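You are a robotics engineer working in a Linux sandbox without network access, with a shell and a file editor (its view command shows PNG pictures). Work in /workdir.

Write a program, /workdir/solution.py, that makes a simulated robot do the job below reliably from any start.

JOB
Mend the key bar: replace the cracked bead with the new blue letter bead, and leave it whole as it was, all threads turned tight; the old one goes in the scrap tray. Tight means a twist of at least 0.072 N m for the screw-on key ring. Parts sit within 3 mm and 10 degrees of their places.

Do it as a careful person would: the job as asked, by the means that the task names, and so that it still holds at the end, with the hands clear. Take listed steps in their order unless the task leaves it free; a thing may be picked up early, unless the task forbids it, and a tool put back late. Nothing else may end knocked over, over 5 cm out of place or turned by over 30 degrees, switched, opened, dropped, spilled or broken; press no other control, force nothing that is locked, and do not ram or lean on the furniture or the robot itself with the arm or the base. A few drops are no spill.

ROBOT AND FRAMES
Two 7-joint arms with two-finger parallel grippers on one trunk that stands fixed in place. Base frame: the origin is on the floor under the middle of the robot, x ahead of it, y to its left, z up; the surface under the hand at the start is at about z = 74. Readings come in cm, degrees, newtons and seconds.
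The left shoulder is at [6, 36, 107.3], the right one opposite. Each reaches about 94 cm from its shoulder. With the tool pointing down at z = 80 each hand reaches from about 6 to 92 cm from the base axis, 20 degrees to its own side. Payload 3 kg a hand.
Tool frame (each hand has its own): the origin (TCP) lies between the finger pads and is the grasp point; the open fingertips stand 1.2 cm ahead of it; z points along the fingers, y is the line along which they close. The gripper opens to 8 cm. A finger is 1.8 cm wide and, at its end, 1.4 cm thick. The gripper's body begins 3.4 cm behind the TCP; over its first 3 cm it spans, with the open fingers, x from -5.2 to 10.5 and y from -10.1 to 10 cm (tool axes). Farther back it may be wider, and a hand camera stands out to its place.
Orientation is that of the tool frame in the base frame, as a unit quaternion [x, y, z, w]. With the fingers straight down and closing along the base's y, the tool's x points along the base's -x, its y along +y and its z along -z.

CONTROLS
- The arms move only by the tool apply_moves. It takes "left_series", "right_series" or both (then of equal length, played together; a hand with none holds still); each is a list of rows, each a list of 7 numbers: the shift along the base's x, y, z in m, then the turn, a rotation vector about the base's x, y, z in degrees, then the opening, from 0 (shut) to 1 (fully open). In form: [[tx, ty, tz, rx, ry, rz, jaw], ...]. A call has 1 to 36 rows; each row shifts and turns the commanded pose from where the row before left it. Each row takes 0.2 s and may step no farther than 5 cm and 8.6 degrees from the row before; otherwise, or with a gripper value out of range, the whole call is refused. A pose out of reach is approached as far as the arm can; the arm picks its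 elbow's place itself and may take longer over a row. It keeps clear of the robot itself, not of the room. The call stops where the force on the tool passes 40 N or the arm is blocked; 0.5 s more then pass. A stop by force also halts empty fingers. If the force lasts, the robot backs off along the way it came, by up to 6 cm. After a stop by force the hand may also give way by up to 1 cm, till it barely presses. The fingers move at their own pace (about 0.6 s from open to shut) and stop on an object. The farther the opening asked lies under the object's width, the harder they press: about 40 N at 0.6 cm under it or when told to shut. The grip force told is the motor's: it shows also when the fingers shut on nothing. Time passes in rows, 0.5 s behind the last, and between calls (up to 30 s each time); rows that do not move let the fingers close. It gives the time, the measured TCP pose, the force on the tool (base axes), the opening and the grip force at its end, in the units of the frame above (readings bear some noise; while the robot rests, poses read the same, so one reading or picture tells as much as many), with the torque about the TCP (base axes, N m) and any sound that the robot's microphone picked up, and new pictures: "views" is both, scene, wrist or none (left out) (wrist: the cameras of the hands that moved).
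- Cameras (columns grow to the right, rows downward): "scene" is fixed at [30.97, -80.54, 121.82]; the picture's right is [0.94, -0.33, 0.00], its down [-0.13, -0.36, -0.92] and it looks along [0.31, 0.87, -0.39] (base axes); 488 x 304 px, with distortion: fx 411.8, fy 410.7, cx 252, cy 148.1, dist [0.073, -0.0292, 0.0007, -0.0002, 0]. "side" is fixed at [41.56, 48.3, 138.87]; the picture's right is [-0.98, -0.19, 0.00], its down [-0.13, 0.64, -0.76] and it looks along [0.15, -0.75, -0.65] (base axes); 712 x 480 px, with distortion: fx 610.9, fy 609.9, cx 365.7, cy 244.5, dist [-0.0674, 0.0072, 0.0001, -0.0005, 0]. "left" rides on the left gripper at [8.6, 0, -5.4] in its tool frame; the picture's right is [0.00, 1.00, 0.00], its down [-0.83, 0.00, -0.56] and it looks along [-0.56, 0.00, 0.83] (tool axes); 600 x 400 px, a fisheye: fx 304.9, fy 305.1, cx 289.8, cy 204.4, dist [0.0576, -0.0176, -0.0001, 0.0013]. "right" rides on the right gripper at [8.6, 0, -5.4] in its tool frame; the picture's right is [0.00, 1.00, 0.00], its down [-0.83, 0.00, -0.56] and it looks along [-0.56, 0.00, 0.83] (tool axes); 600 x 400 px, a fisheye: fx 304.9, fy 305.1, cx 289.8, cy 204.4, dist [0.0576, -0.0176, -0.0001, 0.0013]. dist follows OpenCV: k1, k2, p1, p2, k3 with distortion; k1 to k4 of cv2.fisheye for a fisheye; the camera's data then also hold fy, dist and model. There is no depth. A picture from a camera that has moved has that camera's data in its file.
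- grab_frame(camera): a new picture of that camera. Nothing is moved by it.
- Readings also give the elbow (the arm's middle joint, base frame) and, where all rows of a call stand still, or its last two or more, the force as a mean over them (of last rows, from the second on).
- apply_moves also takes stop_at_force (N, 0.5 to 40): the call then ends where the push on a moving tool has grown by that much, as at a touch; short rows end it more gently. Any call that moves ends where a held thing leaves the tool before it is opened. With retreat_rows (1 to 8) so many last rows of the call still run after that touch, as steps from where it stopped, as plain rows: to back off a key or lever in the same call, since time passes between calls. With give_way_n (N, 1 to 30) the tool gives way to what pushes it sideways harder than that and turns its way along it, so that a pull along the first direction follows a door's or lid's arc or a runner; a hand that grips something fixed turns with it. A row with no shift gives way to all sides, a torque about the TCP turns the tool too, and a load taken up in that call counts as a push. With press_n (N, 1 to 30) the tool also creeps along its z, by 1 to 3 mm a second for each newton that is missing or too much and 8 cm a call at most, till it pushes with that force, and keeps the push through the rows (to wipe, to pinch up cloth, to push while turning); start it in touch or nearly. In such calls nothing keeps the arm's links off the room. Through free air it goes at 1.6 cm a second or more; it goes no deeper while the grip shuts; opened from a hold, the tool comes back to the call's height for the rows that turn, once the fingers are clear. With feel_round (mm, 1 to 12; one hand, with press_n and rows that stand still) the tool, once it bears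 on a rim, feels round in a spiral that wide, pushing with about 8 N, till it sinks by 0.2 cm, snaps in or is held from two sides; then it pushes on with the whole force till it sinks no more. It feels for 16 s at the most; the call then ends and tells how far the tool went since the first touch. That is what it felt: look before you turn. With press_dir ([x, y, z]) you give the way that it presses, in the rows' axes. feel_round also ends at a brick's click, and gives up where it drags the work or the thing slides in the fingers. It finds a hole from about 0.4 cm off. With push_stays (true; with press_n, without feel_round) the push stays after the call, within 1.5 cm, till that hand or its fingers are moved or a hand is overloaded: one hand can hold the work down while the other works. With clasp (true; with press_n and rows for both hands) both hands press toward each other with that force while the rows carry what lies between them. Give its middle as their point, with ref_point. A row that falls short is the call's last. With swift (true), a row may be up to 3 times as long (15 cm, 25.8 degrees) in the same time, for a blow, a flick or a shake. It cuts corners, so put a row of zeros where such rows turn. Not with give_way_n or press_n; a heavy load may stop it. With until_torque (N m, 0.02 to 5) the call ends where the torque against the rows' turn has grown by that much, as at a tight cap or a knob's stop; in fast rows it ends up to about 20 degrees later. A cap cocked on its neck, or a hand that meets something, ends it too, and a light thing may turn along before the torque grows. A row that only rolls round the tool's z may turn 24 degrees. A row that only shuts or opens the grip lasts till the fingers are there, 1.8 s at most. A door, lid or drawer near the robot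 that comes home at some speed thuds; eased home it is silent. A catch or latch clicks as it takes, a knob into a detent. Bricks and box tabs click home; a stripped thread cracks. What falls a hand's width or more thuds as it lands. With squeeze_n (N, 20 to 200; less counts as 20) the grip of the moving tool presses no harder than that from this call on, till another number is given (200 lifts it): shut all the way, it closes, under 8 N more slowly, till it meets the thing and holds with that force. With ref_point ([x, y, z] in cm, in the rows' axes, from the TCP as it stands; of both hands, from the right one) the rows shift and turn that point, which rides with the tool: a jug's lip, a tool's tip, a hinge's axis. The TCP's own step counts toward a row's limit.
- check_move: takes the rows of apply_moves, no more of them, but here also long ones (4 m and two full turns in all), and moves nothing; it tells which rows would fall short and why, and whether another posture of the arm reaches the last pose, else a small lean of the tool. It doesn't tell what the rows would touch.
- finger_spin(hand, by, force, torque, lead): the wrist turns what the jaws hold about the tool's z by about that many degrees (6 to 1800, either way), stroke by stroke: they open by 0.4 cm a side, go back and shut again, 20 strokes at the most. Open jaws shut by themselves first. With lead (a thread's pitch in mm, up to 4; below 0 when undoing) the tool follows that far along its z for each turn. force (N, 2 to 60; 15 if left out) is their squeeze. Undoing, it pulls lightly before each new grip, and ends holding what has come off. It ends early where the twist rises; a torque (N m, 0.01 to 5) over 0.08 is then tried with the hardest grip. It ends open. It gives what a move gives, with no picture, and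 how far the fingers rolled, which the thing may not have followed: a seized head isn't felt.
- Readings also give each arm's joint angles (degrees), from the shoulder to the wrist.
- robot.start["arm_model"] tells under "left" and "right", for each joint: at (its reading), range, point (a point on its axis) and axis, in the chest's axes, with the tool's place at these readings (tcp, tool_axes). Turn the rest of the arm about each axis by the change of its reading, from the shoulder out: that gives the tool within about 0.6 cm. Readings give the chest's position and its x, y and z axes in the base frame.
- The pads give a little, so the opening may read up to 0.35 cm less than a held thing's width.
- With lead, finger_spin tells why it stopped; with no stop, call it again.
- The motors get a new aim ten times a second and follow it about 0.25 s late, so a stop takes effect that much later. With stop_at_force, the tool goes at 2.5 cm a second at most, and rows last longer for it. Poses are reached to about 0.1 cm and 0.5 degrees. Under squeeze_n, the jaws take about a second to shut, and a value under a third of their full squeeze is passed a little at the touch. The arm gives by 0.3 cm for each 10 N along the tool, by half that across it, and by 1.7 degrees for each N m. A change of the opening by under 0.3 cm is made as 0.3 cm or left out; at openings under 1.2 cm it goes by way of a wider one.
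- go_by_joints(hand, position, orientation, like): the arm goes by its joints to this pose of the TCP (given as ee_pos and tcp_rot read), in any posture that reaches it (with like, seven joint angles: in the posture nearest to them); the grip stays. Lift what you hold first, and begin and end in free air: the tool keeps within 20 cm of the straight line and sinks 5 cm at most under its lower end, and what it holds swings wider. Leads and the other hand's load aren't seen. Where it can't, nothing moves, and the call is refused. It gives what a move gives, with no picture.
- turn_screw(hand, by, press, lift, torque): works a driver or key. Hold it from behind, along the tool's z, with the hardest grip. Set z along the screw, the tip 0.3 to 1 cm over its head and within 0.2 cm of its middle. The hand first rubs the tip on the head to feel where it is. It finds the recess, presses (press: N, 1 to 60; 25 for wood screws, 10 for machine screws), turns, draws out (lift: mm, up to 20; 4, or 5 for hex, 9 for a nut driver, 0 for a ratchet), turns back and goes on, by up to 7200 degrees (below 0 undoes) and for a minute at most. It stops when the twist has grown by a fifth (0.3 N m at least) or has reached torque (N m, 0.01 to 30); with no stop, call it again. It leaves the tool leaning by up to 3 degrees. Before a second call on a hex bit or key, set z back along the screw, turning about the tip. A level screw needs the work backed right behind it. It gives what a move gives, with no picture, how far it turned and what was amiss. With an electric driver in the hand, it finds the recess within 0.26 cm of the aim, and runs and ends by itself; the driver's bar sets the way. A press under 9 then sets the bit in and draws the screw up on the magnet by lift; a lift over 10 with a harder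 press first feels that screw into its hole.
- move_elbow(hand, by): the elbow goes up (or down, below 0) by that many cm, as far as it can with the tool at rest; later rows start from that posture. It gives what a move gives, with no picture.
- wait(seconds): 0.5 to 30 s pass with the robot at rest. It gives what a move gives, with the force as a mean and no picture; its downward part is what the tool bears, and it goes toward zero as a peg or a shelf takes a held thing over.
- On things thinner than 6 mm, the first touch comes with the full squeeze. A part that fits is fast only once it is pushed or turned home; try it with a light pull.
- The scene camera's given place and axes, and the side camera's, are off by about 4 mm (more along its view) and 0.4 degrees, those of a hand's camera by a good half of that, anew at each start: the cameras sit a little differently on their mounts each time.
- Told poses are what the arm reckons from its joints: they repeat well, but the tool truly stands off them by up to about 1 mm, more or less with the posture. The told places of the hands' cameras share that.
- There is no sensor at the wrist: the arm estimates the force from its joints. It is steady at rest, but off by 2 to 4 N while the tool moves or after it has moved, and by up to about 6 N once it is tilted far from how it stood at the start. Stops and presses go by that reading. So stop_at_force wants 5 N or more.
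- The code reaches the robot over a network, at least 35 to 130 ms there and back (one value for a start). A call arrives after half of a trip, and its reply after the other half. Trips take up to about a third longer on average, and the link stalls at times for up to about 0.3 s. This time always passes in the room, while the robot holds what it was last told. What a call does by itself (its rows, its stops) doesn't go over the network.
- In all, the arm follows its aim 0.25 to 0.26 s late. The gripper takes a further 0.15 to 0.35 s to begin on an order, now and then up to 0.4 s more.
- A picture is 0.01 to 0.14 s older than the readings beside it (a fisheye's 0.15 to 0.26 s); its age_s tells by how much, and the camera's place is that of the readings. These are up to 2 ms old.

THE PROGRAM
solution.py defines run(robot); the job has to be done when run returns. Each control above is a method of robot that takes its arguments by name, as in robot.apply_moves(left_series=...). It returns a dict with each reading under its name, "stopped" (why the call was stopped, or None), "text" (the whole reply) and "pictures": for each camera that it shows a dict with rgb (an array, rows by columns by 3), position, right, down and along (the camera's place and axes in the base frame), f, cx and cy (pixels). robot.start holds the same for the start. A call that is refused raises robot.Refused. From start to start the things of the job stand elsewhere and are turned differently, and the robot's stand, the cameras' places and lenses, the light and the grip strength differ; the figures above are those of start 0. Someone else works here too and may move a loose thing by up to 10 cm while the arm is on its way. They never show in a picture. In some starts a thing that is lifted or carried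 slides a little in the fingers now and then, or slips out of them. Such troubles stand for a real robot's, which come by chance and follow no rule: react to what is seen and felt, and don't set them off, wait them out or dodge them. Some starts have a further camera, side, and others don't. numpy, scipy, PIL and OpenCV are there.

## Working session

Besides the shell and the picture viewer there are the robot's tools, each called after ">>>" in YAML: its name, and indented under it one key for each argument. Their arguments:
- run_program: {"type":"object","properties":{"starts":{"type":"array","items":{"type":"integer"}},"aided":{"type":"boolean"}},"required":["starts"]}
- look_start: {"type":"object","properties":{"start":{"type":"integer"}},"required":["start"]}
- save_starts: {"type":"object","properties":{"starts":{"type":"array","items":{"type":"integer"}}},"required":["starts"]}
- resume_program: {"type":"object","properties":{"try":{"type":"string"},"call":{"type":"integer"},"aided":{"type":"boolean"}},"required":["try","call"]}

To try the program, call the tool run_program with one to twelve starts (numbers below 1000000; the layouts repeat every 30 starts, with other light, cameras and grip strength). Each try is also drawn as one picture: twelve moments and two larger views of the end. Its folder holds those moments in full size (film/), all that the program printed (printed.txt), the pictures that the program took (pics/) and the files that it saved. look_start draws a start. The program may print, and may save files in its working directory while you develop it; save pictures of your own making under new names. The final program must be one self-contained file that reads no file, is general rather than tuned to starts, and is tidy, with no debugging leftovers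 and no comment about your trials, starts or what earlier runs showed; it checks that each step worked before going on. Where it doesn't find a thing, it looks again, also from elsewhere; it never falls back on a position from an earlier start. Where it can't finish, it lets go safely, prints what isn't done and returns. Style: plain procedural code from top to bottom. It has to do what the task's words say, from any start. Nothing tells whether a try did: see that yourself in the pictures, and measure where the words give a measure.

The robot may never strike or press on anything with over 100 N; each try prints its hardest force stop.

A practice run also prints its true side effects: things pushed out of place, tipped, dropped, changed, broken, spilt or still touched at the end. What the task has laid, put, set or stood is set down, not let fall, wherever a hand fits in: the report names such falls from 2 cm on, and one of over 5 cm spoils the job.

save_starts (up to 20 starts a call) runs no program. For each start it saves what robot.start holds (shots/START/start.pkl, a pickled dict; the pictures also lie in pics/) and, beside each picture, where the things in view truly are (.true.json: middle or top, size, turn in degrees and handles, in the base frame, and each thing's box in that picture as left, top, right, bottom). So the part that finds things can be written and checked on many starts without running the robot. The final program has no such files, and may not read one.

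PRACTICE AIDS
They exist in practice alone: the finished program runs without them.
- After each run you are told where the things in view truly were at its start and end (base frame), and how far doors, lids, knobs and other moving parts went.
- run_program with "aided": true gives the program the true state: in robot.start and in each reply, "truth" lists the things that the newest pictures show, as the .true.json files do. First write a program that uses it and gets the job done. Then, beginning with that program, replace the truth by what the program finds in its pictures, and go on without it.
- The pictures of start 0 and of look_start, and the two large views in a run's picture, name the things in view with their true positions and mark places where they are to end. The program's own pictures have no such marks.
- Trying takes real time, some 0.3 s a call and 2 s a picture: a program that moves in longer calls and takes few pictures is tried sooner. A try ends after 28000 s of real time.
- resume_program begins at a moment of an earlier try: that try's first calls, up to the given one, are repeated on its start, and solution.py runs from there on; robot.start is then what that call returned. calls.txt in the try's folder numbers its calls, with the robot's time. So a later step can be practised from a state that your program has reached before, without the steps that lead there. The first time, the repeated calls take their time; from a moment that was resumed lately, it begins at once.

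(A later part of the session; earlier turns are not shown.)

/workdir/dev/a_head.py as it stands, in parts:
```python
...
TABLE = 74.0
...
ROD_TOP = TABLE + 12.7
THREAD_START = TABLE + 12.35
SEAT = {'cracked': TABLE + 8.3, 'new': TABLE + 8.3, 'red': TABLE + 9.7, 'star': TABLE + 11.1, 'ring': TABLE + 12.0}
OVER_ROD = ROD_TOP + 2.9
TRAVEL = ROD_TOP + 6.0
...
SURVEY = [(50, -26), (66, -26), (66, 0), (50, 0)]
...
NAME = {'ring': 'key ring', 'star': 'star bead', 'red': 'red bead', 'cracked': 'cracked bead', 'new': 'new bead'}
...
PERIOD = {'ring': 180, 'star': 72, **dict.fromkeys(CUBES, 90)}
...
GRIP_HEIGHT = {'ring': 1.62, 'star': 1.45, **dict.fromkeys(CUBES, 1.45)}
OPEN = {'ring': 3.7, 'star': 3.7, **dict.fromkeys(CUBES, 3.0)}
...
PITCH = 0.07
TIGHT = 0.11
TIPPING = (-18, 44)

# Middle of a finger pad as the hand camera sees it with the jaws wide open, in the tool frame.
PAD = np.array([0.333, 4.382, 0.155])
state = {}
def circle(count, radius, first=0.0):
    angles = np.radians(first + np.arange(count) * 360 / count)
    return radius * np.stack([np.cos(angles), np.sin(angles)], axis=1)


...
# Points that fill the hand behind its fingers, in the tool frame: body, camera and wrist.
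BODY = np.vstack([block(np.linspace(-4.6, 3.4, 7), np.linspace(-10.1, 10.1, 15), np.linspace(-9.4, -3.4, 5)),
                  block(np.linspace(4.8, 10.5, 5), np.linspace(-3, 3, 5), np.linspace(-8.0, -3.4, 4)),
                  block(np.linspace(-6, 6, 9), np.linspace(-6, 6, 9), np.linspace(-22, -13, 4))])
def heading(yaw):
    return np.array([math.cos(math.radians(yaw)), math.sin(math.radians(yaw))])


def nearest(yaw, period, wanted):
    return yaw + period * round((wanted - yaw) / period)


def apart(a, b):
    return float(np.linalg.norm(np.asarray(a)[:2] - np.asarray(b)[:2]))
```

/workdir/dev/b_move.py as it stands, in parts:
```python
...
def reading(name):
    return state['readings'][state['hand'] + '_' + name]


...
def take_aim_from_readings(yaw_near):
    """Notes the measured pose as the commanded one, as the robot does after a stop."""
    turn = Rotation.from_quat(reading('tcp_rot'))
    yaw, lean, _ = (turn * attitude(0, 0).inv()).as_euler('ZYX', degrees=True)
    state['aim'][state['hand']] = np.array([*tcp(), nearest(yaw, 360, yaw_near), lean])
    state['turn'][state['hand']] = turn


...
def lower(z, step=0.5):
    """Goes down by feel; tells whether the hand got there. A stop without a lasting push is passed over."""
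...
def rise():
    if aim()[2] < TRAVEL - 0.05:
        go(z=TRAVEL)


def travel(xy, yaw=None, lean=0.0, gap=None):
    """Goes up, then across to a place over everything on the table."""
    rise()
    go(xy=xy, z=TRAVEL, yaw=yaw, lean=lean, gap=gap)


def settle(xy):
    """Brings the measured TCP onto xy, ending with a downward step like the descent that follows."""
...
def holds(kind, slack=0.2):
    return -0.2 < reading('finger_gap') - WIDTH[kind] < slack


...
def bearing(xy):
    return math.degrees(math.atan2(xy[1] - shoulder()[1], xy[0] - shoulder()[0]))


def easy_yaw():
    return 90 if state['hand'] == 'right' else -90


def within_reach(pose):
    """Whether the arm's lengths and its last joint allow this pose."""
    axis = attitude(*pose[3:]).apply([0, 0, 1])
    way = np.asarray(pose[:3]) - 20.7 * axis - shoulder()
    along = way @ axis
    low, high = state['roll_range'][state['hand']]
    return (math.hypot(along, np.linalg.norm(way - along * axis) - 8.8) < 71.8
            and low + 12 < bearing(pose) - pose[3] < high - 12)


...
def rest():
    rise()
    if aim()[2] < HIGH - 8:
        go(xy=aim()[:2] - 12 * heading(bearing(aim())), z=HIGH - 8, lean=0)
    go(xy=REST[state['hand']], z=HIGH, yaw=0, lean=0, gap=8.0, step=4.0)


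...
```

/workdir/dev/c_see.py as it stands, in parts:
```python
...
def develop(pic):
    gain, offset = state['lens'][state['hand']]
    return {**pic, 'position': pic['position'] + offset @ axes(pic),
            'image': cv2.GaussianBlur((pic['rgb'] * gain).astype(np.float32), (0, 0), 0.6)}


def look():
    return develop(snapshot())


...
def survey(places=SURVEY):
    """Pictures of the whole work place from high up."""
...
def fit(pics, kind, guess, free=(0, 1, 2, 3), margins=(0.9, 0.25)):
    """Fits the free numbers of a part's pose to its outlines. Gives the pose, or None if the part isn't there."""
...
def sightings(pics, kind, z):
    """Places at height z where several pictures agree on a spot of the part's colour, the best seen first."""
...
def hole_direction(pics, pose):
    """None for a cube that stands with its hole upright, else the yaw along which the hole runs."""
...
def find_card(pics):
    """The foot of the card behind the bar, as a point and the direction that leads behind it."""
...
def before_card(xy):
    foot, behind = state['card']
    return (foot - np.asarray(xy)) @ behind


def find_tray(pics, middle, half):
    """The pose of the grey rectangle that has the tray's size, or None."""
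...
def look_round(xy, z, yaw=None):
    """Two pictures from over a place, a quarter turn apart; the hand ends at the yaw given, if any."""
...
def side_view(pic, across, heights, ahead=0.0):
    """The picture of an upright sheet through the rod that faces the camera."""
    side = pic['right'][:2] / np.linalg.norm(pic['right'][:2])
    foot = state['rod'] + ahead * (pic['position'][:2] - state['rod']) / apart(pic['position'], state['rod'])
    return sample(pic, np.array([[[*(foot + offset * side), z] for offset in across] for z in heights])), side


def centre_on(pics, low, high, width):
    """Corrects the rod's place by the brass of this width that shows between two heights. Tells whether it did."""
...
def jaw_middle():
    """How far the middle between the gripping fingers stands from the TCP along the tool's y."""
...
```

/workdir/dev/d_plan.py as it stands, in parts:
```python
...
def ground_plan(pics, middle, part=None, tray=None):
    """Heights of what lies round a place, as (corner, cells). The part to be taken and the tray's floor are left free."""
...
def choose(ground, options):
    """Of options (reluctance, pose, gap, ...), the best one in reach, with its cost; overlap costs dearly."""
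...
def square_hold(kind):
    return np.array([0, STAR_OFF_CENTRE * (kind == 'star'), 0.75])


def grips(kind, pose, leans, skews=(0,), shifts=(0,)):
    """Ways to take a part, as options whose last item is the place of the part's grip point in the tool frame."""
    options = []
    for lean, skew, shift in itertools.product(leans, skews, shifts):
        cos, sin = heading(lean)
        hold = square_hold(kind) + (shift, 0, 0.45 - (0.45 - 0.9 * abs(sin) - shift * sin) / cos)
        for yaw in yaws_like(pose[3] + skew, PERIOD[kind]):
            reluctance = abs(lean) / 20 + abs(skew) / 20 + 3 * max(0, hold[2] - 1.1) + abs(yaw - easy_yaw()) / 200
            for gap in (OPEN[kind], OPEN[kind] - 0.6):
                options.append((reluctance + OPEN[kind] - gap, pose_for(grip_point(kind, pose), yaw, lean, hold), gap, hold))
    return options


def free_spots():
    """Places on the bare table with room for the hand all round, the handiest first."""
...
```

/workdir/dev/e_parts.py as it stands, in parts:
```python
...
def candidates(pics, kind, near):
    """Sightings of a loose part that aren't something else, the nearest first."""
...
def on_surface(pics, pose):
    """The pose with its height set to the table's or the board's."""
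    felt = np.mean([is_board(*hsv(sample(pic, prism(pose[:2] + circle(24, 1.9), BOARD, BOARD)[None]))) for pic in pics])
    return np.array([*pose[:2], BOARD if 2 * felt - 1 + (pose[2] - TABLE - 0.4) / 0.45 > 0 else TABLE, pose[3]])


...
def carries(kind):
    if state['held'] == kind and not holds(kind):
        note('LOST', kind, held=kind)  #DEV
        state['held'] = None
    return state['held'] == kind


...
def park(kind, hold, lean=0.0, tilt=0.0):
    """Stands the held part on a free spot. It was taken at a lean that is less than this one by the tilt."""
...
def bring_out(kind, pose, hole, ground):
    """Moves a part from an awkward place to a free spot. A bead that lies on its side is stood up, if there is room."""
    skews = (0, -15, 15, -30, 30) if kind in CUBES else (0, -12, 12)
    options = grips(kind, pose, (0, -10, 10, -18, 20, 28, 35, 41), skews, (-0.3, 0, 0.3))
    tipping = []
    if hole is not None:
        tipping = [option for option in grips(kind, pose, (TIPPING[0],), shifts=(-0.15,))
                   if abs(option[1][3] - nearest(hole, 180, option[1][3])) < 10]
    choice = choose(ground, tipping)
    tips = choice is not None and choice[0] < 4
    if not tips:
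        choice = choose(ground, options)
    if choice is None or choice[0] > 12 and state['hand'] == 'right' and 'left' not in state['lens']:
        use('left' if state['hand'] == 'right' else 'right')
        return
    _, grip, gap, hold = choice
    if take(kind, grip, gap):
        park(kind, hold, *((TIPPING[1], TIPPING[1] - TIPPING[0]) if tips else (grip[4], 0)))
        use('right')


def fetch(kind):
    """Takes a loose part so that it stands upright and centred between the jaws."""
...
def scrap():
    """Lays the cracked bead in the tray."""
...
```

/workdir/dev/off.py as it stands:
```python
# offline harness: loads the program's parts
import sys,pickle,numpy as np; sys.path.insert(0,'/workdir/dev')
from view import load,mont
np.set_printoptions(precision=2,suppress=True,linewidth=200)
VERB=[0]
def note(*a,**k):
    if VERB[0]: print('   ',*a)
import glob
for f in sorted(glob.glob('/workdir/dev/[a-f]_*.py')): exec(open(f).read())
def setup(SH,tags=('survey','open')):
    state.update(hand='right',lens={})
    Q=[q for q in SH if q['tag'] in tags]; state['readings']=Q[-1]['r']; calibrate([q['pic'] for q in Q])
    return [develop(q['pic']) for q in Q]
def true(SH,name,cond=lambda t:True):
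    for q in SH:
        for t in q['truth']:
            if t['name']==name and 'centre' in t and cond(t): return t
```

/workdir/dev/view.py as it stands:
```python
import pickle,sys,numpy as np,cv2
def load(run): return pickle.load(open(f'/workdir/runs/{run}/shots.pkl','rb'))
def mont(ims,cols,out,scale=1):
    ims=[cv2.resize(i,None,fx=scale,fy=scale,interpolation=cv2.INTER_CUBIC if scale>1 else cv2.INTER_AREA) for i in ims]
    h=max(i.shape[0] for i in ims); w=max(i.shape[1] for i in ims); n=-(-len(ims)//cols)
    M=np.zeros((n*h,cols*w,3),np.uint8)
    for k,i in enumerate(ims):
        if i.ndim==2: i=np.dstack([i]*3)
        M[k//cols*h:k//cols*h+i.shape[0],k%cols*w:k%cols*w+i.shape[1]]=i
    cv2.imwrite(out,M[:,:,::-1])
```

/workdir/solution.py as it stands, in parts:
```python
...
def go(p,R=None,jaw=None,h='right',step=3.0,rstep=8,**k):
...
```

```bash
cd /workdir; cat > dev/f_job.py <<'EOF'
# ---------------------------------------------------------------- the bar

def find_things():
    """Finds the bar, the card behind it, the tray and the new bead, before anything is taken apart."""
    views = []
    for shift in (0, 14, -14):
        views += survey([(x, y + shift) for x, y in SURVEY])
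        stars = sightings(views, 'star', SEAT['star'] + 0.4)
        rods = [ring for ring in sightings(views, 'ring', SEAT['ring'] + 1.3) if any(apart(ring, star) < 2.2 for star in stars)]
        if not rods:
            continue
        state.update(rod=rods[0], views=views)
        state['card'] = find_card(views)
        state['tray'] = find_tray(views, state['rod'] + (0, 3), 32)
        beads = [bead for bead in sightings(views, 'new', TABLE + 1.1) if before_card(bead) > -0.5 and apart(bead, rods[0]) < 48]
        note('things', rods, state['card'], beads, everything=1)  #DEV
        if beads and state['tray'] is not None:
            state['loose']['new'] = np.array([*beads[0], TABLE, 0])
            return
    raise RuntimeError('the bar, the tray or the new bead is not to be seen')


def on_bar(kind):
    """The pose of this part if it is the top one on the bar, else None."""
    if kind == 'ring':
        pics = look_round(state['rod'], TRAVEL, 90)
        pose = fit(pics, kind, (*state['rod'], SEAT[kind], 90), margins=(0.9, 0.4, 0.2))
    else:
        pics = look_round(state['rod'], OVER_ROD, 90)
        pose = fit(pics, kind, (*state['rod'], SEAT[kind], state['home'].get(kind, 90)), margins=(0.4, 0.15))
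    if pose is None or abs(pose[2] - SEAT[kind]) > 0.7:
        return None
    if kind == 'ring':
        state['rod'] = pose[:2]
        centre_on(pics, pose[2] + 0.3, pose[2] + 0.9, 1.45)
    else:
        centre_on(pics, SEAT[kind] + 1.7, ROD_TOP - 0.1, 0.32)
    return pose


def grip_on_bar(kind, yaw, z):
    """Comes down round the top part on the bar and shuts the jaws. Tells whether they hold it."""
    xy = state['rod'] - square_hold(kind)[1] * heading(yaw + 90)
    go(xy=xy, yaw=yaw, gap=OPEN[kind])
    settle(xy)
    if lower(z):
        go(gap=0)
    note('gripped', kind, reading('finger_gap'), reading('grip_force'), tcp(), held=kind)  #DEV
    return holds(kind)


def grip_cap(z):
    """Takes the ring by its cap, with the pads along the hoop."""
    for _ in range(3):
        go(gap=OPEN['ring'])
        rise()
        ring = on_bar('ring')
        if ring is not None and grip_on_bar('ring', ring[3], z):
            return
    raise RuntimeError('the key ring could not be gripped on the bar')


def bar_follows():
    """Lifts the gripped ring a little and tells whether the beads rose with it. If so, sets the bar back."""
    across, heights, start = np.arange(-0.55, 0.56, 0.05), np.arange(SEAT['new'] - 2.5, SEAT['red'] + 0.2, 0.05), aim()[2]
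    before, low = side_view(look(), across, heights, 0.7)[0], tcp()[2]
    go(z=start + 0.6, step=0.2)
    pic = look()
    rises = np.arange(-0.1, 0.9, 0.05)
    risen = min(rises, key=lambda rise: np.abs(side_view(pic, across, heights + rise, 0.7)[0] - before).mean())
    note('lift test', round(risen, 2), round(tcp()[2] - low, 2), reading('finger_gap'), held='ring')  #DEV
    if risen < 0.15:
        return False
    go(z=start, step=0.2)
    return True


def unscrew_ring():
    """Undoes the ring by half turns till it lifts off the bar."""
    grip_cap(SEAT['ring'] + GRIP_HEIGHT['ring'])
    turned = 0
    while turned < 3600:
        turned += 180 - aim()[3]
        go(yaw=180)
        risen = min(turned / 360 * PITCH, THREAD_START - SEAT['ring'])
        if risen > 0.7 * (THREAD_START - SEAT['ring']) and not bar_follows():
            note('off after', turned)  #DEV
            state.update(held='ring', ring_on=False)
            state['loose']['ring'] = np.array([*state['rod'], TABLE, 0])
            go(z=aim()[2] + 0.6, step=0.3)
            rise()
            return
        go(gap=OPEN['ring'])
        go(z=SEAT['ring'] + GRIP_HEIGHT['ring'] + risen)
        go(yaw=0)
        go(gap=0)
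        if not holds('ring'):
            grip_cap(aim()[2])
    raise RuntimeError('the key ring does not come off')


def take_off(kind):
    """Lifts the top bead off the rod, noting how it was turned."""
    for attempt in range(5):
        go(gap=OPEN[kind])
        pose = on_bar(kind)
        if pose is None and kind in state['loose']:
            return
        if pose is None:
            continue
        state['home'].setdefault(kind, pose[3])
        if grip_on_bar(kind, pose[3], SEAT[kind] + GRIP_HEIGHT[kind]):
            state['held'], state['loose'][kind] = kind, np.array([*state['rod'], TABLE, 0])
            go(z=OVER_ROD, step=0.7)
            rise()
            if carries(kind):
                return
    raise RuntimeError(f'the {NAME[kind]} could not be taken off the bar')


def aims_at_rod(kind, yaw):
    """Brings the held part over the rod, again and again a little aside; yields what it aims at and the part's offset."""
    travel(state['rod'], yaw)
    aside = square_hold(kind)[1] + jaw_middle()
    for along, across in SEARCH:
        if not carries(kind):
            return
        target = state['rod'] + along * heading(yaw) + across * heading(yaw + 90)
        go(z=max(aim()[2], ROD_TOP + GRIP_HEIGHT[kind] + 0.8))
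        go(xy=target - aside * heading(yaw + 90), z=ROD_TOP + GRIP_HEIGHT[kind] + 0.8)
        settle(target - aside * heading(yaw + 90))
        note('aim', kind, along, across, tcp(), held=kind)  #DEV
        yield target, aside


def thread_bead(kind):
    """Puts a bead on the rod, down on the one below and turned as it was."""
    home, seat = state['home'][kind], SEAT[kind] + GRIP_HEIGHT[kind]
    for _ in range(5):
        fetch(kind)
        for _ in aims_at_rod(kind, home):
            lower(ROD_TOP + GRIP_HEIGHT[kind] - 0.6, step=0.15)
            note('entry', round(tcp()[2] - ROD_TOP - GRIP_HEIGHT[kind], 2), reading('wrist_force'), held=kind)  #DEV
            if tcp()[2] < ROD_TOP + GRIP_HEIGHT[kind] - 0.45 and carries(kind):
                if lower(seat + 0.7):
                    lower(seat, step=0.15)
                note('seat', round(tcp()[2] - seat, 2), reading('wrist_force'), held=kind)  #DEV
                go(gap=OPEN[kind])
                state['held'] = None
                break
        if carries(kind):
            park(kind, square_hold(kind))
        elif straighten(kind):
            del state['loose'][kind]
            return
    raise RuntimeError(f'the {NAME[kind]} could not be threaded')


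def straighten(kind):
    """Tells whether the bead sits on the bar, and turns it back if it is twisted."""
    for attempt in range(3):
        go(z=OVER_ROD, gap=OPEN[kind])
        pose = on_bar(kind)
        if pose is None:
            return False
        if abs(pose[3] - state['home'][kind]) < 4.5 and pose[2] < SEAT[kind] + 0.35:
            break
        if attempt < 2 and grip_on_bar(kind, pose[3], pose[2] + GRIP_HEIGHT[kind]):
            go(z=aim()[2] + 0.2)
            go(yaw=state['home'][kind])
            lower(SEAT[kind] + GRIP_HEIGHT[kind], step=0.15)
        go(gap=OPEN[kind])
    return True


def start_thread():
    """Sets the ring on the rod and turns it with a light push till the thread has caught."""
    for _ in range(4):
        fetch('ring')
        for target, aside in aims_at_rod('ring', 180):
            lower(THREAD_START + GRIP_HEIGHT['ring'] - 0.3, step=0.1)
            note('entry', round(tcp()[2] - ROD_TOP - GRIP_HEIGHT['ring'], 2), reading('wrist_force'), held='ring')  #DEV
            go(z=tcp()[2] - 0.15)
            go(xy=aim()[:2] + aside * (heading(270) - heading(90)), z=aim()[2] - PITCH / 2, yaw=0)
            note('turned', round(tcp()[2] - ROD_TOP - GRIP_HEIGHT['ring'], 2), reading('wrist_force'), held='ring')  #DEV
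            go(z=tcp()[2])
            if carries('ring') and bar_follows():
                state.update(held=None, ring_on=True)
                del state['loose']['ring']
                return
            go(z=ROD_TOP + GRIP_HEIGHT['ring'] + 0.8)
            go(yaw=180)
        park('ring', square_hold('ring'))
    raise RuntimeError('the thread of the key ring does not catch')


def tighten_ring():
    """Screws the ring down by half turns till the twist has twice in a row reached its measure."""
    hand, firm, z = state['hand'], 0, SEAT['ring'] + GRIP_HEIGHT['ring'] + 0.1
    for _ in range(30):
        if aim()[3] < 25:
            go(gap=OPEN['ring'])
            go(xy=state['rod'], z=z, lean=0)
            go(yaw=aim()[3] + 180)
        go(gap=0)
        if not holds('ring'):
            grip_cap(z)
        start = aim()[3]
        reply = state['robot'].finger_spin(hand=hand, by=max(min(start, 180), 6), force=30, torque=TIGHT, lead=10 * PITCH)
        state['readings'].update(reply)
        take_aim_from_readings(start - 90)
        state['gap'][hand] = reading('finger_gap')
        note('spin', aim(), reply['stopped'], reply['text'].split('\n')[-3:], held='ring')  #DEV
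        firm = firm + 1 if 'twist' in (reply['stopped'] or '') else 0
        if firm == 2:
            break
    go(gap=OPEN['ring'])
    rise()
    ring = on_bar('ring')
    if firm < 2 or ring is None or ring[2] > SEAT['ring'] + 0.3:
        raise RuntimeError('the key ring does not turn tight')


# ---------------------------------------------------------------- the job

def begin(robot):
    start = robot.start
    state.update(robot=robot, readings=dict(start), aim={}, turn={}, gap={}, lens={}, shoulder={}, roll_range={},
                 loose={}, home={}, held=None, ring_on=True)
    for hand in ('right', 'left'):
        arm = start['arm_model'][hand]
        state['hand'], state['gap'][hand] = hand, 8.0
        state['shoulder'][hand] = np.add(arm['point'][1], start['chest position'])
        state['roll_range'][hand] = arm['range'][6]
        take_aim_from_readings(0)


def mend(todo):
    """Does the steps in order and strikes each off the list when it is done."""
    rest()
    state['hand'] = 'right'
    find_things()
    unscrew_ring()
    park('ring', square_hold('ring'))
    for kind in ('star', 'red'):
        take_off(kind)
        park(kind, square_hold(kind))
    take_off('cracked')
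    todo.pop(0)
    scrap()
    todo.pop(0)
    state['home']['new'] = state['home']['cracked']
    centre_on(look_round(state['rod'], OVER_ROD, 90), SEAT['new'] + 2.0, ROD_TOP - 0.1, 0.32)
    for kind in ('new', 'red', 'star'):
        thread_bead(kind)
        todo.pop(0)
    start_thread()
    tighten_ring()
    todo.pop(0)


def let_go():
    """Puts down whatever is held and takes the hand away."""
    if state['held']:
        park(state['held'], square_hold(state['held']))
    go(gap=max(state['gap'][state['hand']], OPEN['ring']))
    rest()


def run(robot):
    todo = ['take the cracked bead off', 'lay it in the scrap tray', 'thread the new bead', 'put the red bead back',
            'put the star bead back', 'screw the key ring on tight']
    begin(robot)
    for step in (lambda: mend(todo), let_go):
        try:
            step()
        except (RuntimeError, robot.Refused) as trouble:
            print(f'Stopped: {trouble}.')
    print('Not done: ' + '; '.join(todo) + '.' if todo else 'The key bar is mended.')
EOF
python3 - <<'EOF'
s=open('/workdir/dev/a_head.py').read()
s=s.replace("TIPPING = (-18, 44)\n","TIPPING = (-18, 44)\nSEARCH = [(0, 0), (0.14, 0), (-0.14, 0), (0, 0.13), (0, -0.13), (0.28, 0), (-0.28, 0)]\n")
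open('/workdir/dev/a_head.py','w').write(s)
EOF
cat > dev/wrap.py <<'EOF'


# ---- dev logging
np.set_printoptions(precision=2, suppress=True, linewidth=250)
LOG = open('log.txt', 'w'); DEV = {'n': 0, 'truth': [], 'clock': 0, 'pic': 0}
TN = {'ring': 'screw-on key ring', 'star': 'star bead', 'red': 'letter bead', 'new': 'letter bead', 'cracked': 'cracked bead'}
def _tr(name, near):
    c = [t for t in DEV['truth'] if t['name'] == name and 'centre' in t]
    return min(c, key=lambda t: np.linalg.norm(np.array(t['centre']) - near)) if c else None
def note(*a, part=None, pose=None, held=None, rod=None, everything=None):
    o = ' '.join(str(x) for x in a).replace('array', '').replace('np.float64', '')
    if part:
        t = _tr(TN[part], pose[:3] + (0, 0, .7))
        if t: o += f"  ERR {pose - (*t['centre'][:2], t['foot_top_z'][0], nearest(t['yaw'] + 180 * (part == 'star'), PERIOD[part], pose[3]))} tilt{t['tilt']}"
    if rod:
        t = _tr('bead bar', np.zeros(3))
        if t: o += f"  ERR {state['rod'] - t['centre'][:2]} yaw{t['yaw']} tilt{t['tilt']}"
    if held and DEV.get('aided'):
        state['robot'].grab_frame(camera=state['hand'])
        t = _tr(TN[held], tcp() - (0, 0, .7)); b = _tr('bead bar', np.zeros(3))
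        if t: o += f"  HELD {np.array([*t['centre'][:2], t['foot_top_z'][0]]) - tcp()} yaw{t['yaw']} tilt{t['tilt']}"
        if b and apart(b['centre'], tcp()) < 3: o += f" BAR z{b['foot_top_z'][0]} yaw{b['yaw']} tilt{b['tilt']}"
    print(f"{DEV['clock']:.0f} #{DEV['n']} {o}", file=LOG, flush=True)
class Wrap:
    def __init__(s, r): s.r = r; s.start = r.start; s.Refused = r.Refused; DEV['aided'] = 'truth' in r.start
    def __getattr__(s, name):
        def f(**k):
            try: r = getattr(s.r, name)(**k)
            except s.r.Refused as e:
                note('REFUSED', name, e, str(k)[:300]); raise
            DEV['n'] += 1; DEV['clock'] = r.get('clock', DEV['clock'])
            if name == 'grab_frame': DEV['truth'] = r.get('truth', [])
            h = [l for l in r['text'].split('\n') if 'heard' in l]
            if name == 'apply_moves' and (r['stopped'] or h): note('STOP', (r['stopped'] or '')[:70], h or '', r[state['hand'] + '_ee_pos'], r[state['hand'] + '_wrist_force'])
            return r
        return f
_run = run
def run(robot):
    try: (DEVRUN if 'DEVRUN' in globals() else _run)(Wrap(robot))
    except Exception:
        import traceback; note(traceback.format_exc()); print(traceback.format_exc()[-600:])
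    if DEV['aided']:
        for c in ('right', 'scene'):
            r = robot.grab_frame(camera=c)
            note(c, [(t['name'][:6], t['yaw'], t['tilt'], t['foot_top_z'][0]) for t in r['truth'] if 'centre' in t and 'rod' in state and apart(t['centre'], state['rod']) < 1.5])
    note('END')
EOF
cat > build.sh <<'EOF'
#!/bin/bash
cd /workdir
if [ "$1" = final ]; then cat dev/[a-f]_*.py | grep -v '#DEV$' > solution.py
else cat dev/[a-f]_*.py dev/wrap.py $2 > solution.py; fi
python3 -m pyflakes solution.py 2>/dev/null; python3 -m py_compile solution.py; wc -l solution.py
EOF
chmod +x build.sh; ./build.sh dev
python3 - <<'EOF'
import pickle
s=pickle.load(open('/workdir/shots/0/start.pkl','rb')); print([k for k in s]); a=s['arm_model']['right']; print(type(a), a.keys() if hasattr(a,'keys') else a[0]); print(a['point'][1],a['range'][6],s['arm_model']['left']['point'][1],s['arm_model']['left']['range'][6])
EOF
```

```text
1158 solution.py
['stopped', 'text', 'clock', 'left_ee_pos', 'left_tcp_rot', 'left_wrist_force', 'left_wrist_torque', 'left_finger_gap', 'left_grip_force', 'left_joint angles', 'left_elbow', 'right_ee_pos', 'right_tcp_rot', 'right_wrist_force', 'right_wrist_torque', 'right_finger_gap', 'right_grip_force', 'right_joint angles', 'right_elbow', 'chest position', 'chest axes', 'pictures', 'arm_model']
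<class 'dict'> dict_keys(['at', 'range', 'point', 'axis', 'slides', 'tcp', 'tool_axes'])
[6.0, -36.0, 0.0] [-209.0, 119.0] [6.0, 36.0, 0.0] [-209.0, 119.0]
```

```bash
cd /workdir; python3 - <<'EOF'
s=open('/workdir/dev/b_move.py').read()
s=s.replace("low + 12 < bearing(pose) - pose[3] < high - 12)","low + 12 < (bearing(pose) - pose[3]) * np.sign(easy_yaw()) < high - 12)")
open('/workdir/dev/b_move.py','w').write(s)
EOF
cat > dev/t6.py <<'EOF'
exec(open('/workdir/dev/off.py').read())
arm_agrees=lambda p:True
ims=[]; VERB[0]=0
for s in (60,63,66,71,74,76,77,64,69,84):
    SH=load(f'010_start{s}'); P=setup(SH); t0=time.time()
    B=np.array(true(SH,'cracked bead')['centre']); N=true(SH,'letter bead',lambda t:t['centre'][2]<77)
    state.update(rod=B[:2],views=P,loose={'new':np.array([*N['centre'][:2],74,0])},held=None,ring_on=False,shoulder={'right':np.array([6,-36,107.3]),'left':np.array([6,36,107.3])},roll_range={h:[-209,119] for h in('left','right')})
    state['card']=find_card(P); tray=find_tray(P,B[:2]+(0,3),28)
    H=[develop(q['pic']) for q in SH if q['tag'][:5]=='hover']
    c=candidates(H,'new',N['centre']); pose=on_surface(H,fit(H,'new',(*c[0],74.4,0))); state['loose']['new']=pose
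    hole=hole_direction(H,pose); g=ground_plan(H,pose,'new')
    o=f"{s} {pose-[*N['centre'][:2],N['foot_top_z'][0],0]} hole {hole} d{apart(pose,B):.1f} c{before_card(pose[:2]):.1f}"
    for hand in ('right','left'):
        state['hand']=hand
        ch=choose(g,grips('new',pose,(0, -10, 10, -18, 20, 28, 35, 41),(0, -15, 15, -30, 30),(-.3,0,.3)))
        o+=f" | {hand} "+('None' if ch is None else f"{ch[0]:.1f} {ch[1][3:]} g{ch[2]} {ch[3]}")
    state['hand']='right'
    print(o,f'{time.time()-t0:.1f}s')
    def im(g): return cv2.applyColorMap(np.clip((g[1]-74)*50,0,255).astype(np.uint8),cv2.COLORMAP_TURBO)[::-1,::-1,::-1].copy()
    ims.append(im(g)); g=ground_plan(P,B,tray=tray); a=im(g)
    for k in ('ring','star','red','cracked'):
        sp=free_spots()[0]; state['loose'][k]=np.array([*sp,74,0]); r,c=192-((sp-g[0])/.25).astype(int); cv2.circle(a,(int(c),int(r)),4,(255,255,255),-1)
    ims.append(a)
mont(ims,6,'v/a.png',1)
EOF
sed -i 's/    return (foot - np.asarray(xy)) @ behind/    return (foot - np.asarray(xy)[..., :2]) @ behind/' dev/c_see.py; python3 dev/t6.py
```

```text
60 [  0.01  -0.1    0.   -28.57] hole None d9.9 c22.9 | right 0.6 [-28.57   0.  ] g3.0 [-0.3   0.    0.75] | left 0.3 [-28.57   0.  ] g3.0 [-0.3   0.    0.75] 0.9s
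63 [  0.36   0.04   0.   -19.16] hole None d9.8 c7.1 | right 16.2 [190.84  28.  ] g3.0 [-0.3   0.    1.01] | left None 0.6s
66 [ -0.04   0.15   0.   -13.82] hole None d15.3 c4.8 | right 3.1 [181.18  28.  ] g3.0 [0.   0.   1.17] | left None 0.4s
71 [ 0.16 -0.07  0.   38.01] hole None d14.9 c6.2 | right 10.9 [203.01  35.  ] g3.0 [0.   0.   1.28] | left 11.0 [-201.99   35.  ] g3.0 [0.3  0.   1.49] 0.4s
74 [ 0.1   0.16  0.   42.49] hole None d11.2 c6.5 | right 8.7 [207.49  28.  ] g3.0 [-0.3   0.    1.01] | left 6.9 [-167.51   20.  ] g3.0 [-0.3   0.    0.94] 0.4s
76 [ -0.01   0.03   0.   -25.77] hole 154.2287693863302 d5.8 c13.2 | right 2.1 [214.23   0.  ] g3.0 [-0.3   0.    0.75] | left 1.8 [-145.77    0.  ] g3.0 [-0.3   0.    0.75] 0.7s
77 [  0.07   0.08   0.   -13.18] hole 166.8177224935948 d7.0 c13.7 | right 0.1 [76.82  0.  ] g3.0 [-0.3   0.    0.75] | left 1.7 [-133.18    0.  ] g3.0 [0.3  0.   0.75] 0.6s
64 [0.01 0.09 0.   6.58] hole None d18.0 c19.0 | right 0.0 [96.58  0.  ] g3.0 [-0.3   0.    0.75] | left None 0.5s
69 [  0.12   0.1    0.   -23.75] hole None d7.3 c19.8 | right 0.3 [156.25   0.  ] g3.0 [0.   0.   0.75] | left 0.1 [-113.75    0.  ] g3.0 [-0.3   0.    0.75] 0.5s
84 [0.11 0.04 0.   7.44] hole None d21.5 c11.3 | right 0.4 [7.44 0.  ] g3.0 [-0.3   0.    0.75] | left None 0.6s
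```

View /workdir/v/a.png

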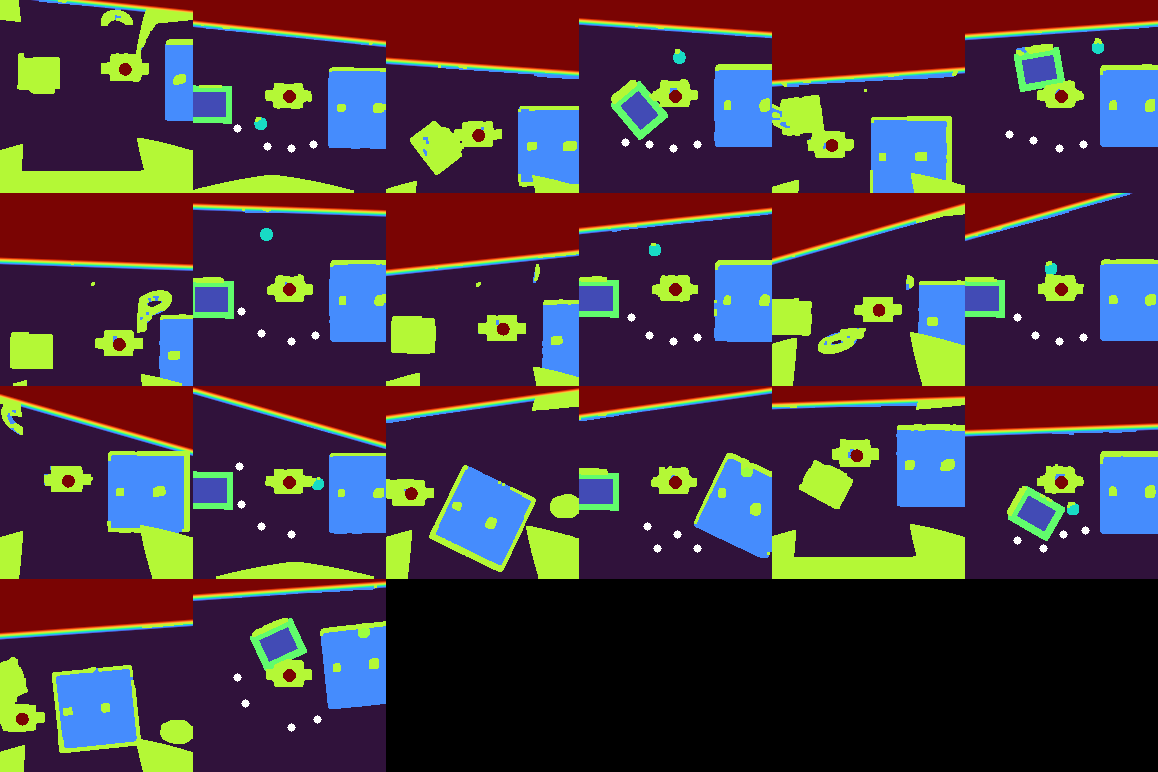

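```bash
cd /workdir; python3 - <<'EOF'
s=open('/workdir/dev/a_head.py').read()
s=s.replace("np.linspace(-4.6, 3.4, 7)","np.linspace(-3.5, 3.5, 6)").replace("np.linspace(-8.0, -3.4, 4)","np.linspace(-8.5, -4.2, 4)")
open('/workdir/dev/a_head.py','w').write(s)
s=open('/workdir/dev/e_parts.py').read()
s=s.replace("(0, -15, 15, -30, 30) if","(0, -10, 10, -20, 20, -30, 30) if").replace("(0, -10, 10, -18, 20, 28, 35, 41), skews","(-18, -10, 0, 10, 17, 23, 29, 35, 41), skews")
open('/workdir/dev/e_parts.py','w').write(s)
s=open('/workdir/dev/d_plan.py').read()
s=s.replace("reluctance = abs(lean) / 20 + abs(skew) / 20 +","reluctance = abs(lean) / 20 + abs(skew) / 20 + abs(shift) +")
open('/workdir/dev/d_plan.py','w').write(s)
EOF
sed -i 's/(0, -10, 10, -18, 20, 28, 35, 41),(0, -15, 15, -30, 30)/(-18, -10, 0, 10, 17, 23, 29, 35, 41),(0, -10, 10, -20, 20, -30, 30)/; s/g{ch\[2\]} {ch\[3\]}/g{ch[2]} {ch[3]} ov{overlap(g,*ch[1:3]):.1f}/' dev/t6.py; python3 dev/t6.py | cut -c1-220 | head -6; ./build.sh dev
```

```text
60 [  0.01  -0.1    0.   -28.57] hole None d9.9 c22.9 | right 0.6 [-28.57   0.  ] g3.0 [0.   0.   0.75] ov0.0 | left 0.3 [-28.57   0.  ] g3.0 [0.   0.   0.75] ov0.0 1.2s
63 [  0.36   0.04   0.   -19.16] hole None d9.8 c7.1 | right 11.2 [180.84  29.  ] g3.0 [-0.3   0.    1.02] ov4.0 | left None 0.7s
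66 [ -0.04   0.15   0.   -13.82] hole None d15.3 c4.8 | right 2.6 [176.18  29.  ] g3.0 [0.   0.   1.18] ov0.0 | left None 0.7s
71 [ 0.16 -0.07  0.   38.01] hole None d14.9 c6.2 | right 9.0 [208.01  35.  ] g3.0 [0.   0.   1.28] ov2.8 | left 7.3 [-201.99   35.  ] g3.0 [0.3  0.   1.49] ov1.0 0.7s
74 [ 0.1   0.16  0.   42.49] hole None d11.2 c6.5 | right 9.2 [222.49  29.  ] g3.0 [0.3  0.   1.35] ov3.0 | left 4.3 [-167.51   17.  ] g3.0 [0. 0. 1.] ov0.8 0.8s
76 [ -0.01   0.03   0.   -25.77] hole 154.2287693863302 d5.8 c13.2 | right 1.4 [164.23 -10.  ] g3.0 [0.  0.  0.9] ov0.0 | left 1.8 [-185.77    0.  ] g3.0 [-0.3   0.    0.75] ov0.0 1.1s
1158 solution.py
```

>>> run_program:
  starts: [0,5]
  aided: true

```text
start 0: the program ran to its end; ended at 655 s after 483 calls; force stops 0; side effects: none; picture: runs/011_start0/film.png
truly, at the start (base frame, cm): bead bar middle [58.5, -16.5, 81.0], turned -90.0 degrees; flower bead middle [58.5, -16.5, 77.6], turned -90.0 degrees; letter bead middle [58.5, -16.5, 78.8], turned -90.0 degrees; letter bead middle [58.5, -16.5, 80.2], turned -90.0 degrees; letter bead middle [58.5, -16.5, 81.6], turned -90.0 degrees; letter bead middle [51.7, -9.2, 74.7], turned 65.0 degrees; letter bead middle [58.5, -16.5, 84.4], turned -90.0 degrees; star bead middle [58.6, -16.5, 85.5], turned -90.0 degrees; screw-on key ring middle [58.5, -16.6, 88.0], turned -90.0 degrees; cracked bead middle [58.5, -16.5, 83.0], turned -90.0 degrees; scrap tray top [56.5, 3.5, 74.4], turned -90.0 degrees; spare bead middle [55.5, -38.8, 75.6], turned -86.0 degrees; spare bead middle [55.5, -29.6, 75.6], turned -89.0 degrees; felt bead board middle [55.5, -36.5, 74.5], turned -90.0 degrees; capsule cup middle [45.5, -54.0, 75.3], turned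 -90.0 degrees; capsule cup middle [55.0, -54.0, 75.3], turned -90.0 degrees
truly, at the end (base frame, cm): bead bar middle [58.5, -16.5, 81.0], turned -94.0 degrees; flower bead middle [58.5, -16.4, 77.6], turned -92.0 degrees; letter bead middle [58.5, -16.4, 78.8], turned -92.0 degrees; letter bead middle [58.5, -16.4, 80.2], turned -92.0 degrees; letter bead middle [58.5, -16.4, 81.6], turned -92.0 degrees; letter bead middle [58.5, -16.4, 83.0], turned 91.0 degrees; letter bead middle [58.5, -16.4, 84.4], turned -91.0 degrees; star bead middle [58.6, -16.4, 85.5], turned -89.0 degrees; screw-on key ring middle [58.5, -16.5, 88.0], turned -32.0 degrees; cracked bead middle [56.3, 3.7, 75.1], turned 179.0 degrees; scrap tray top [56.6, 3.8, 74.4], turned -91.0 degrees; spare bead middle [55.5, -38.8, 75.6], turned -86.0 degrees; spare bead middle [55.5, -29.6, 75.6], turned -89.0 degrees; felt bead board middle [55.5, -36.5, 74.5], turned -90.0 degrees; capsule cup middle [45.5, -54.0, 75.3], turned -90.0 degrees; capsule cup middle [55.0, -54.0, 75.3], turned -90.0 degrees
The key bar is mended.

start 5: the program ran to its end; ended at 628 s after 462 calls; force stops 0; side effects: none; picture: runs/011_start5/film.png
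truly, at the start (base frame, cm): flower bead middle [68.5, -16.5, 77.6], turned -90.0 degrees; letter bead middle [68.5, -16.5, 78.8], turned -90.0 degrees; letter bead middle [68.5, -16.5, 80.2], turned -90.0 degrees; letter bead middle [68.5, -16.5, 81.6], turned -90.0 degrees; letter bead middle [49.9, -31.6, 75.6], turned 93.0 degrees; letter bead middle [68.5, -16.5, 84.4], turned -90.0 degrees; star bead middle [68.6, -16.5, 85.5], turned -90.0 degrees; screw-on key ring middle [68.5, -16.6, 88.0], turned -90.0 degrees; cracked bead middle [68.5, -16.5, 83.0], turned -90.0 degrees; scrap tray top [66.5, 3.5, 74.4], turned -90.0 degrees; spare bead middle [56.6, -29.4, 75.6], turned -51.0 degrees; scrap tray middle [66.5, 3.5, 75.1], turned -90.0 degrees; spare bead middle [62.3, -36.6, 75.6], turned -48.0 degrees; felt bead board middle [60.9, -34.8, 74.5], turned -52.0 degrees
truly, at the end (base frame, cm): flower bead middle [68.6, -16.6, 77.6], turned -90.0 degrees; letter bead middle [68.6, -16.6, 78.8], turned -90.0 degrees; letter bead middle [68.6, -16.6, 80.2], turned -90.0 degrees; letter bead middle [68.6, -16.6, 81.6], turned -90.0 degrees; letter bead middle [68.6, -16.6, 83.0], turned 89.0 degrees; letter bead middle [68.5, -16.6, 84.4], turned -91.0 degrees; star bead middle [68.6, -16.6, 85.5], turned -89.0 degrees; screw-on key ring middle [68.5, -16.6, 88.0], turned -28.0 degrees; cracked bead middle [66.4, 3.5, 75.1], turned 180.0 degrees; scrap tray top [66.5, 3.5, 74.4], turned -90.0 degrees; spare bead middle [56.6, -29.4, 75.6], turned -51.0 degrees; spare bead middle [62.3, -36.6, 75.6], turned -48.0 degrees; felt bead board middle [60.9, -34.8, 74.5], turned -52.0 degrees; capsule cup middle [55.5, -54.0, 75.3], turned -90.0 degrees
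The key bar is mended.
```

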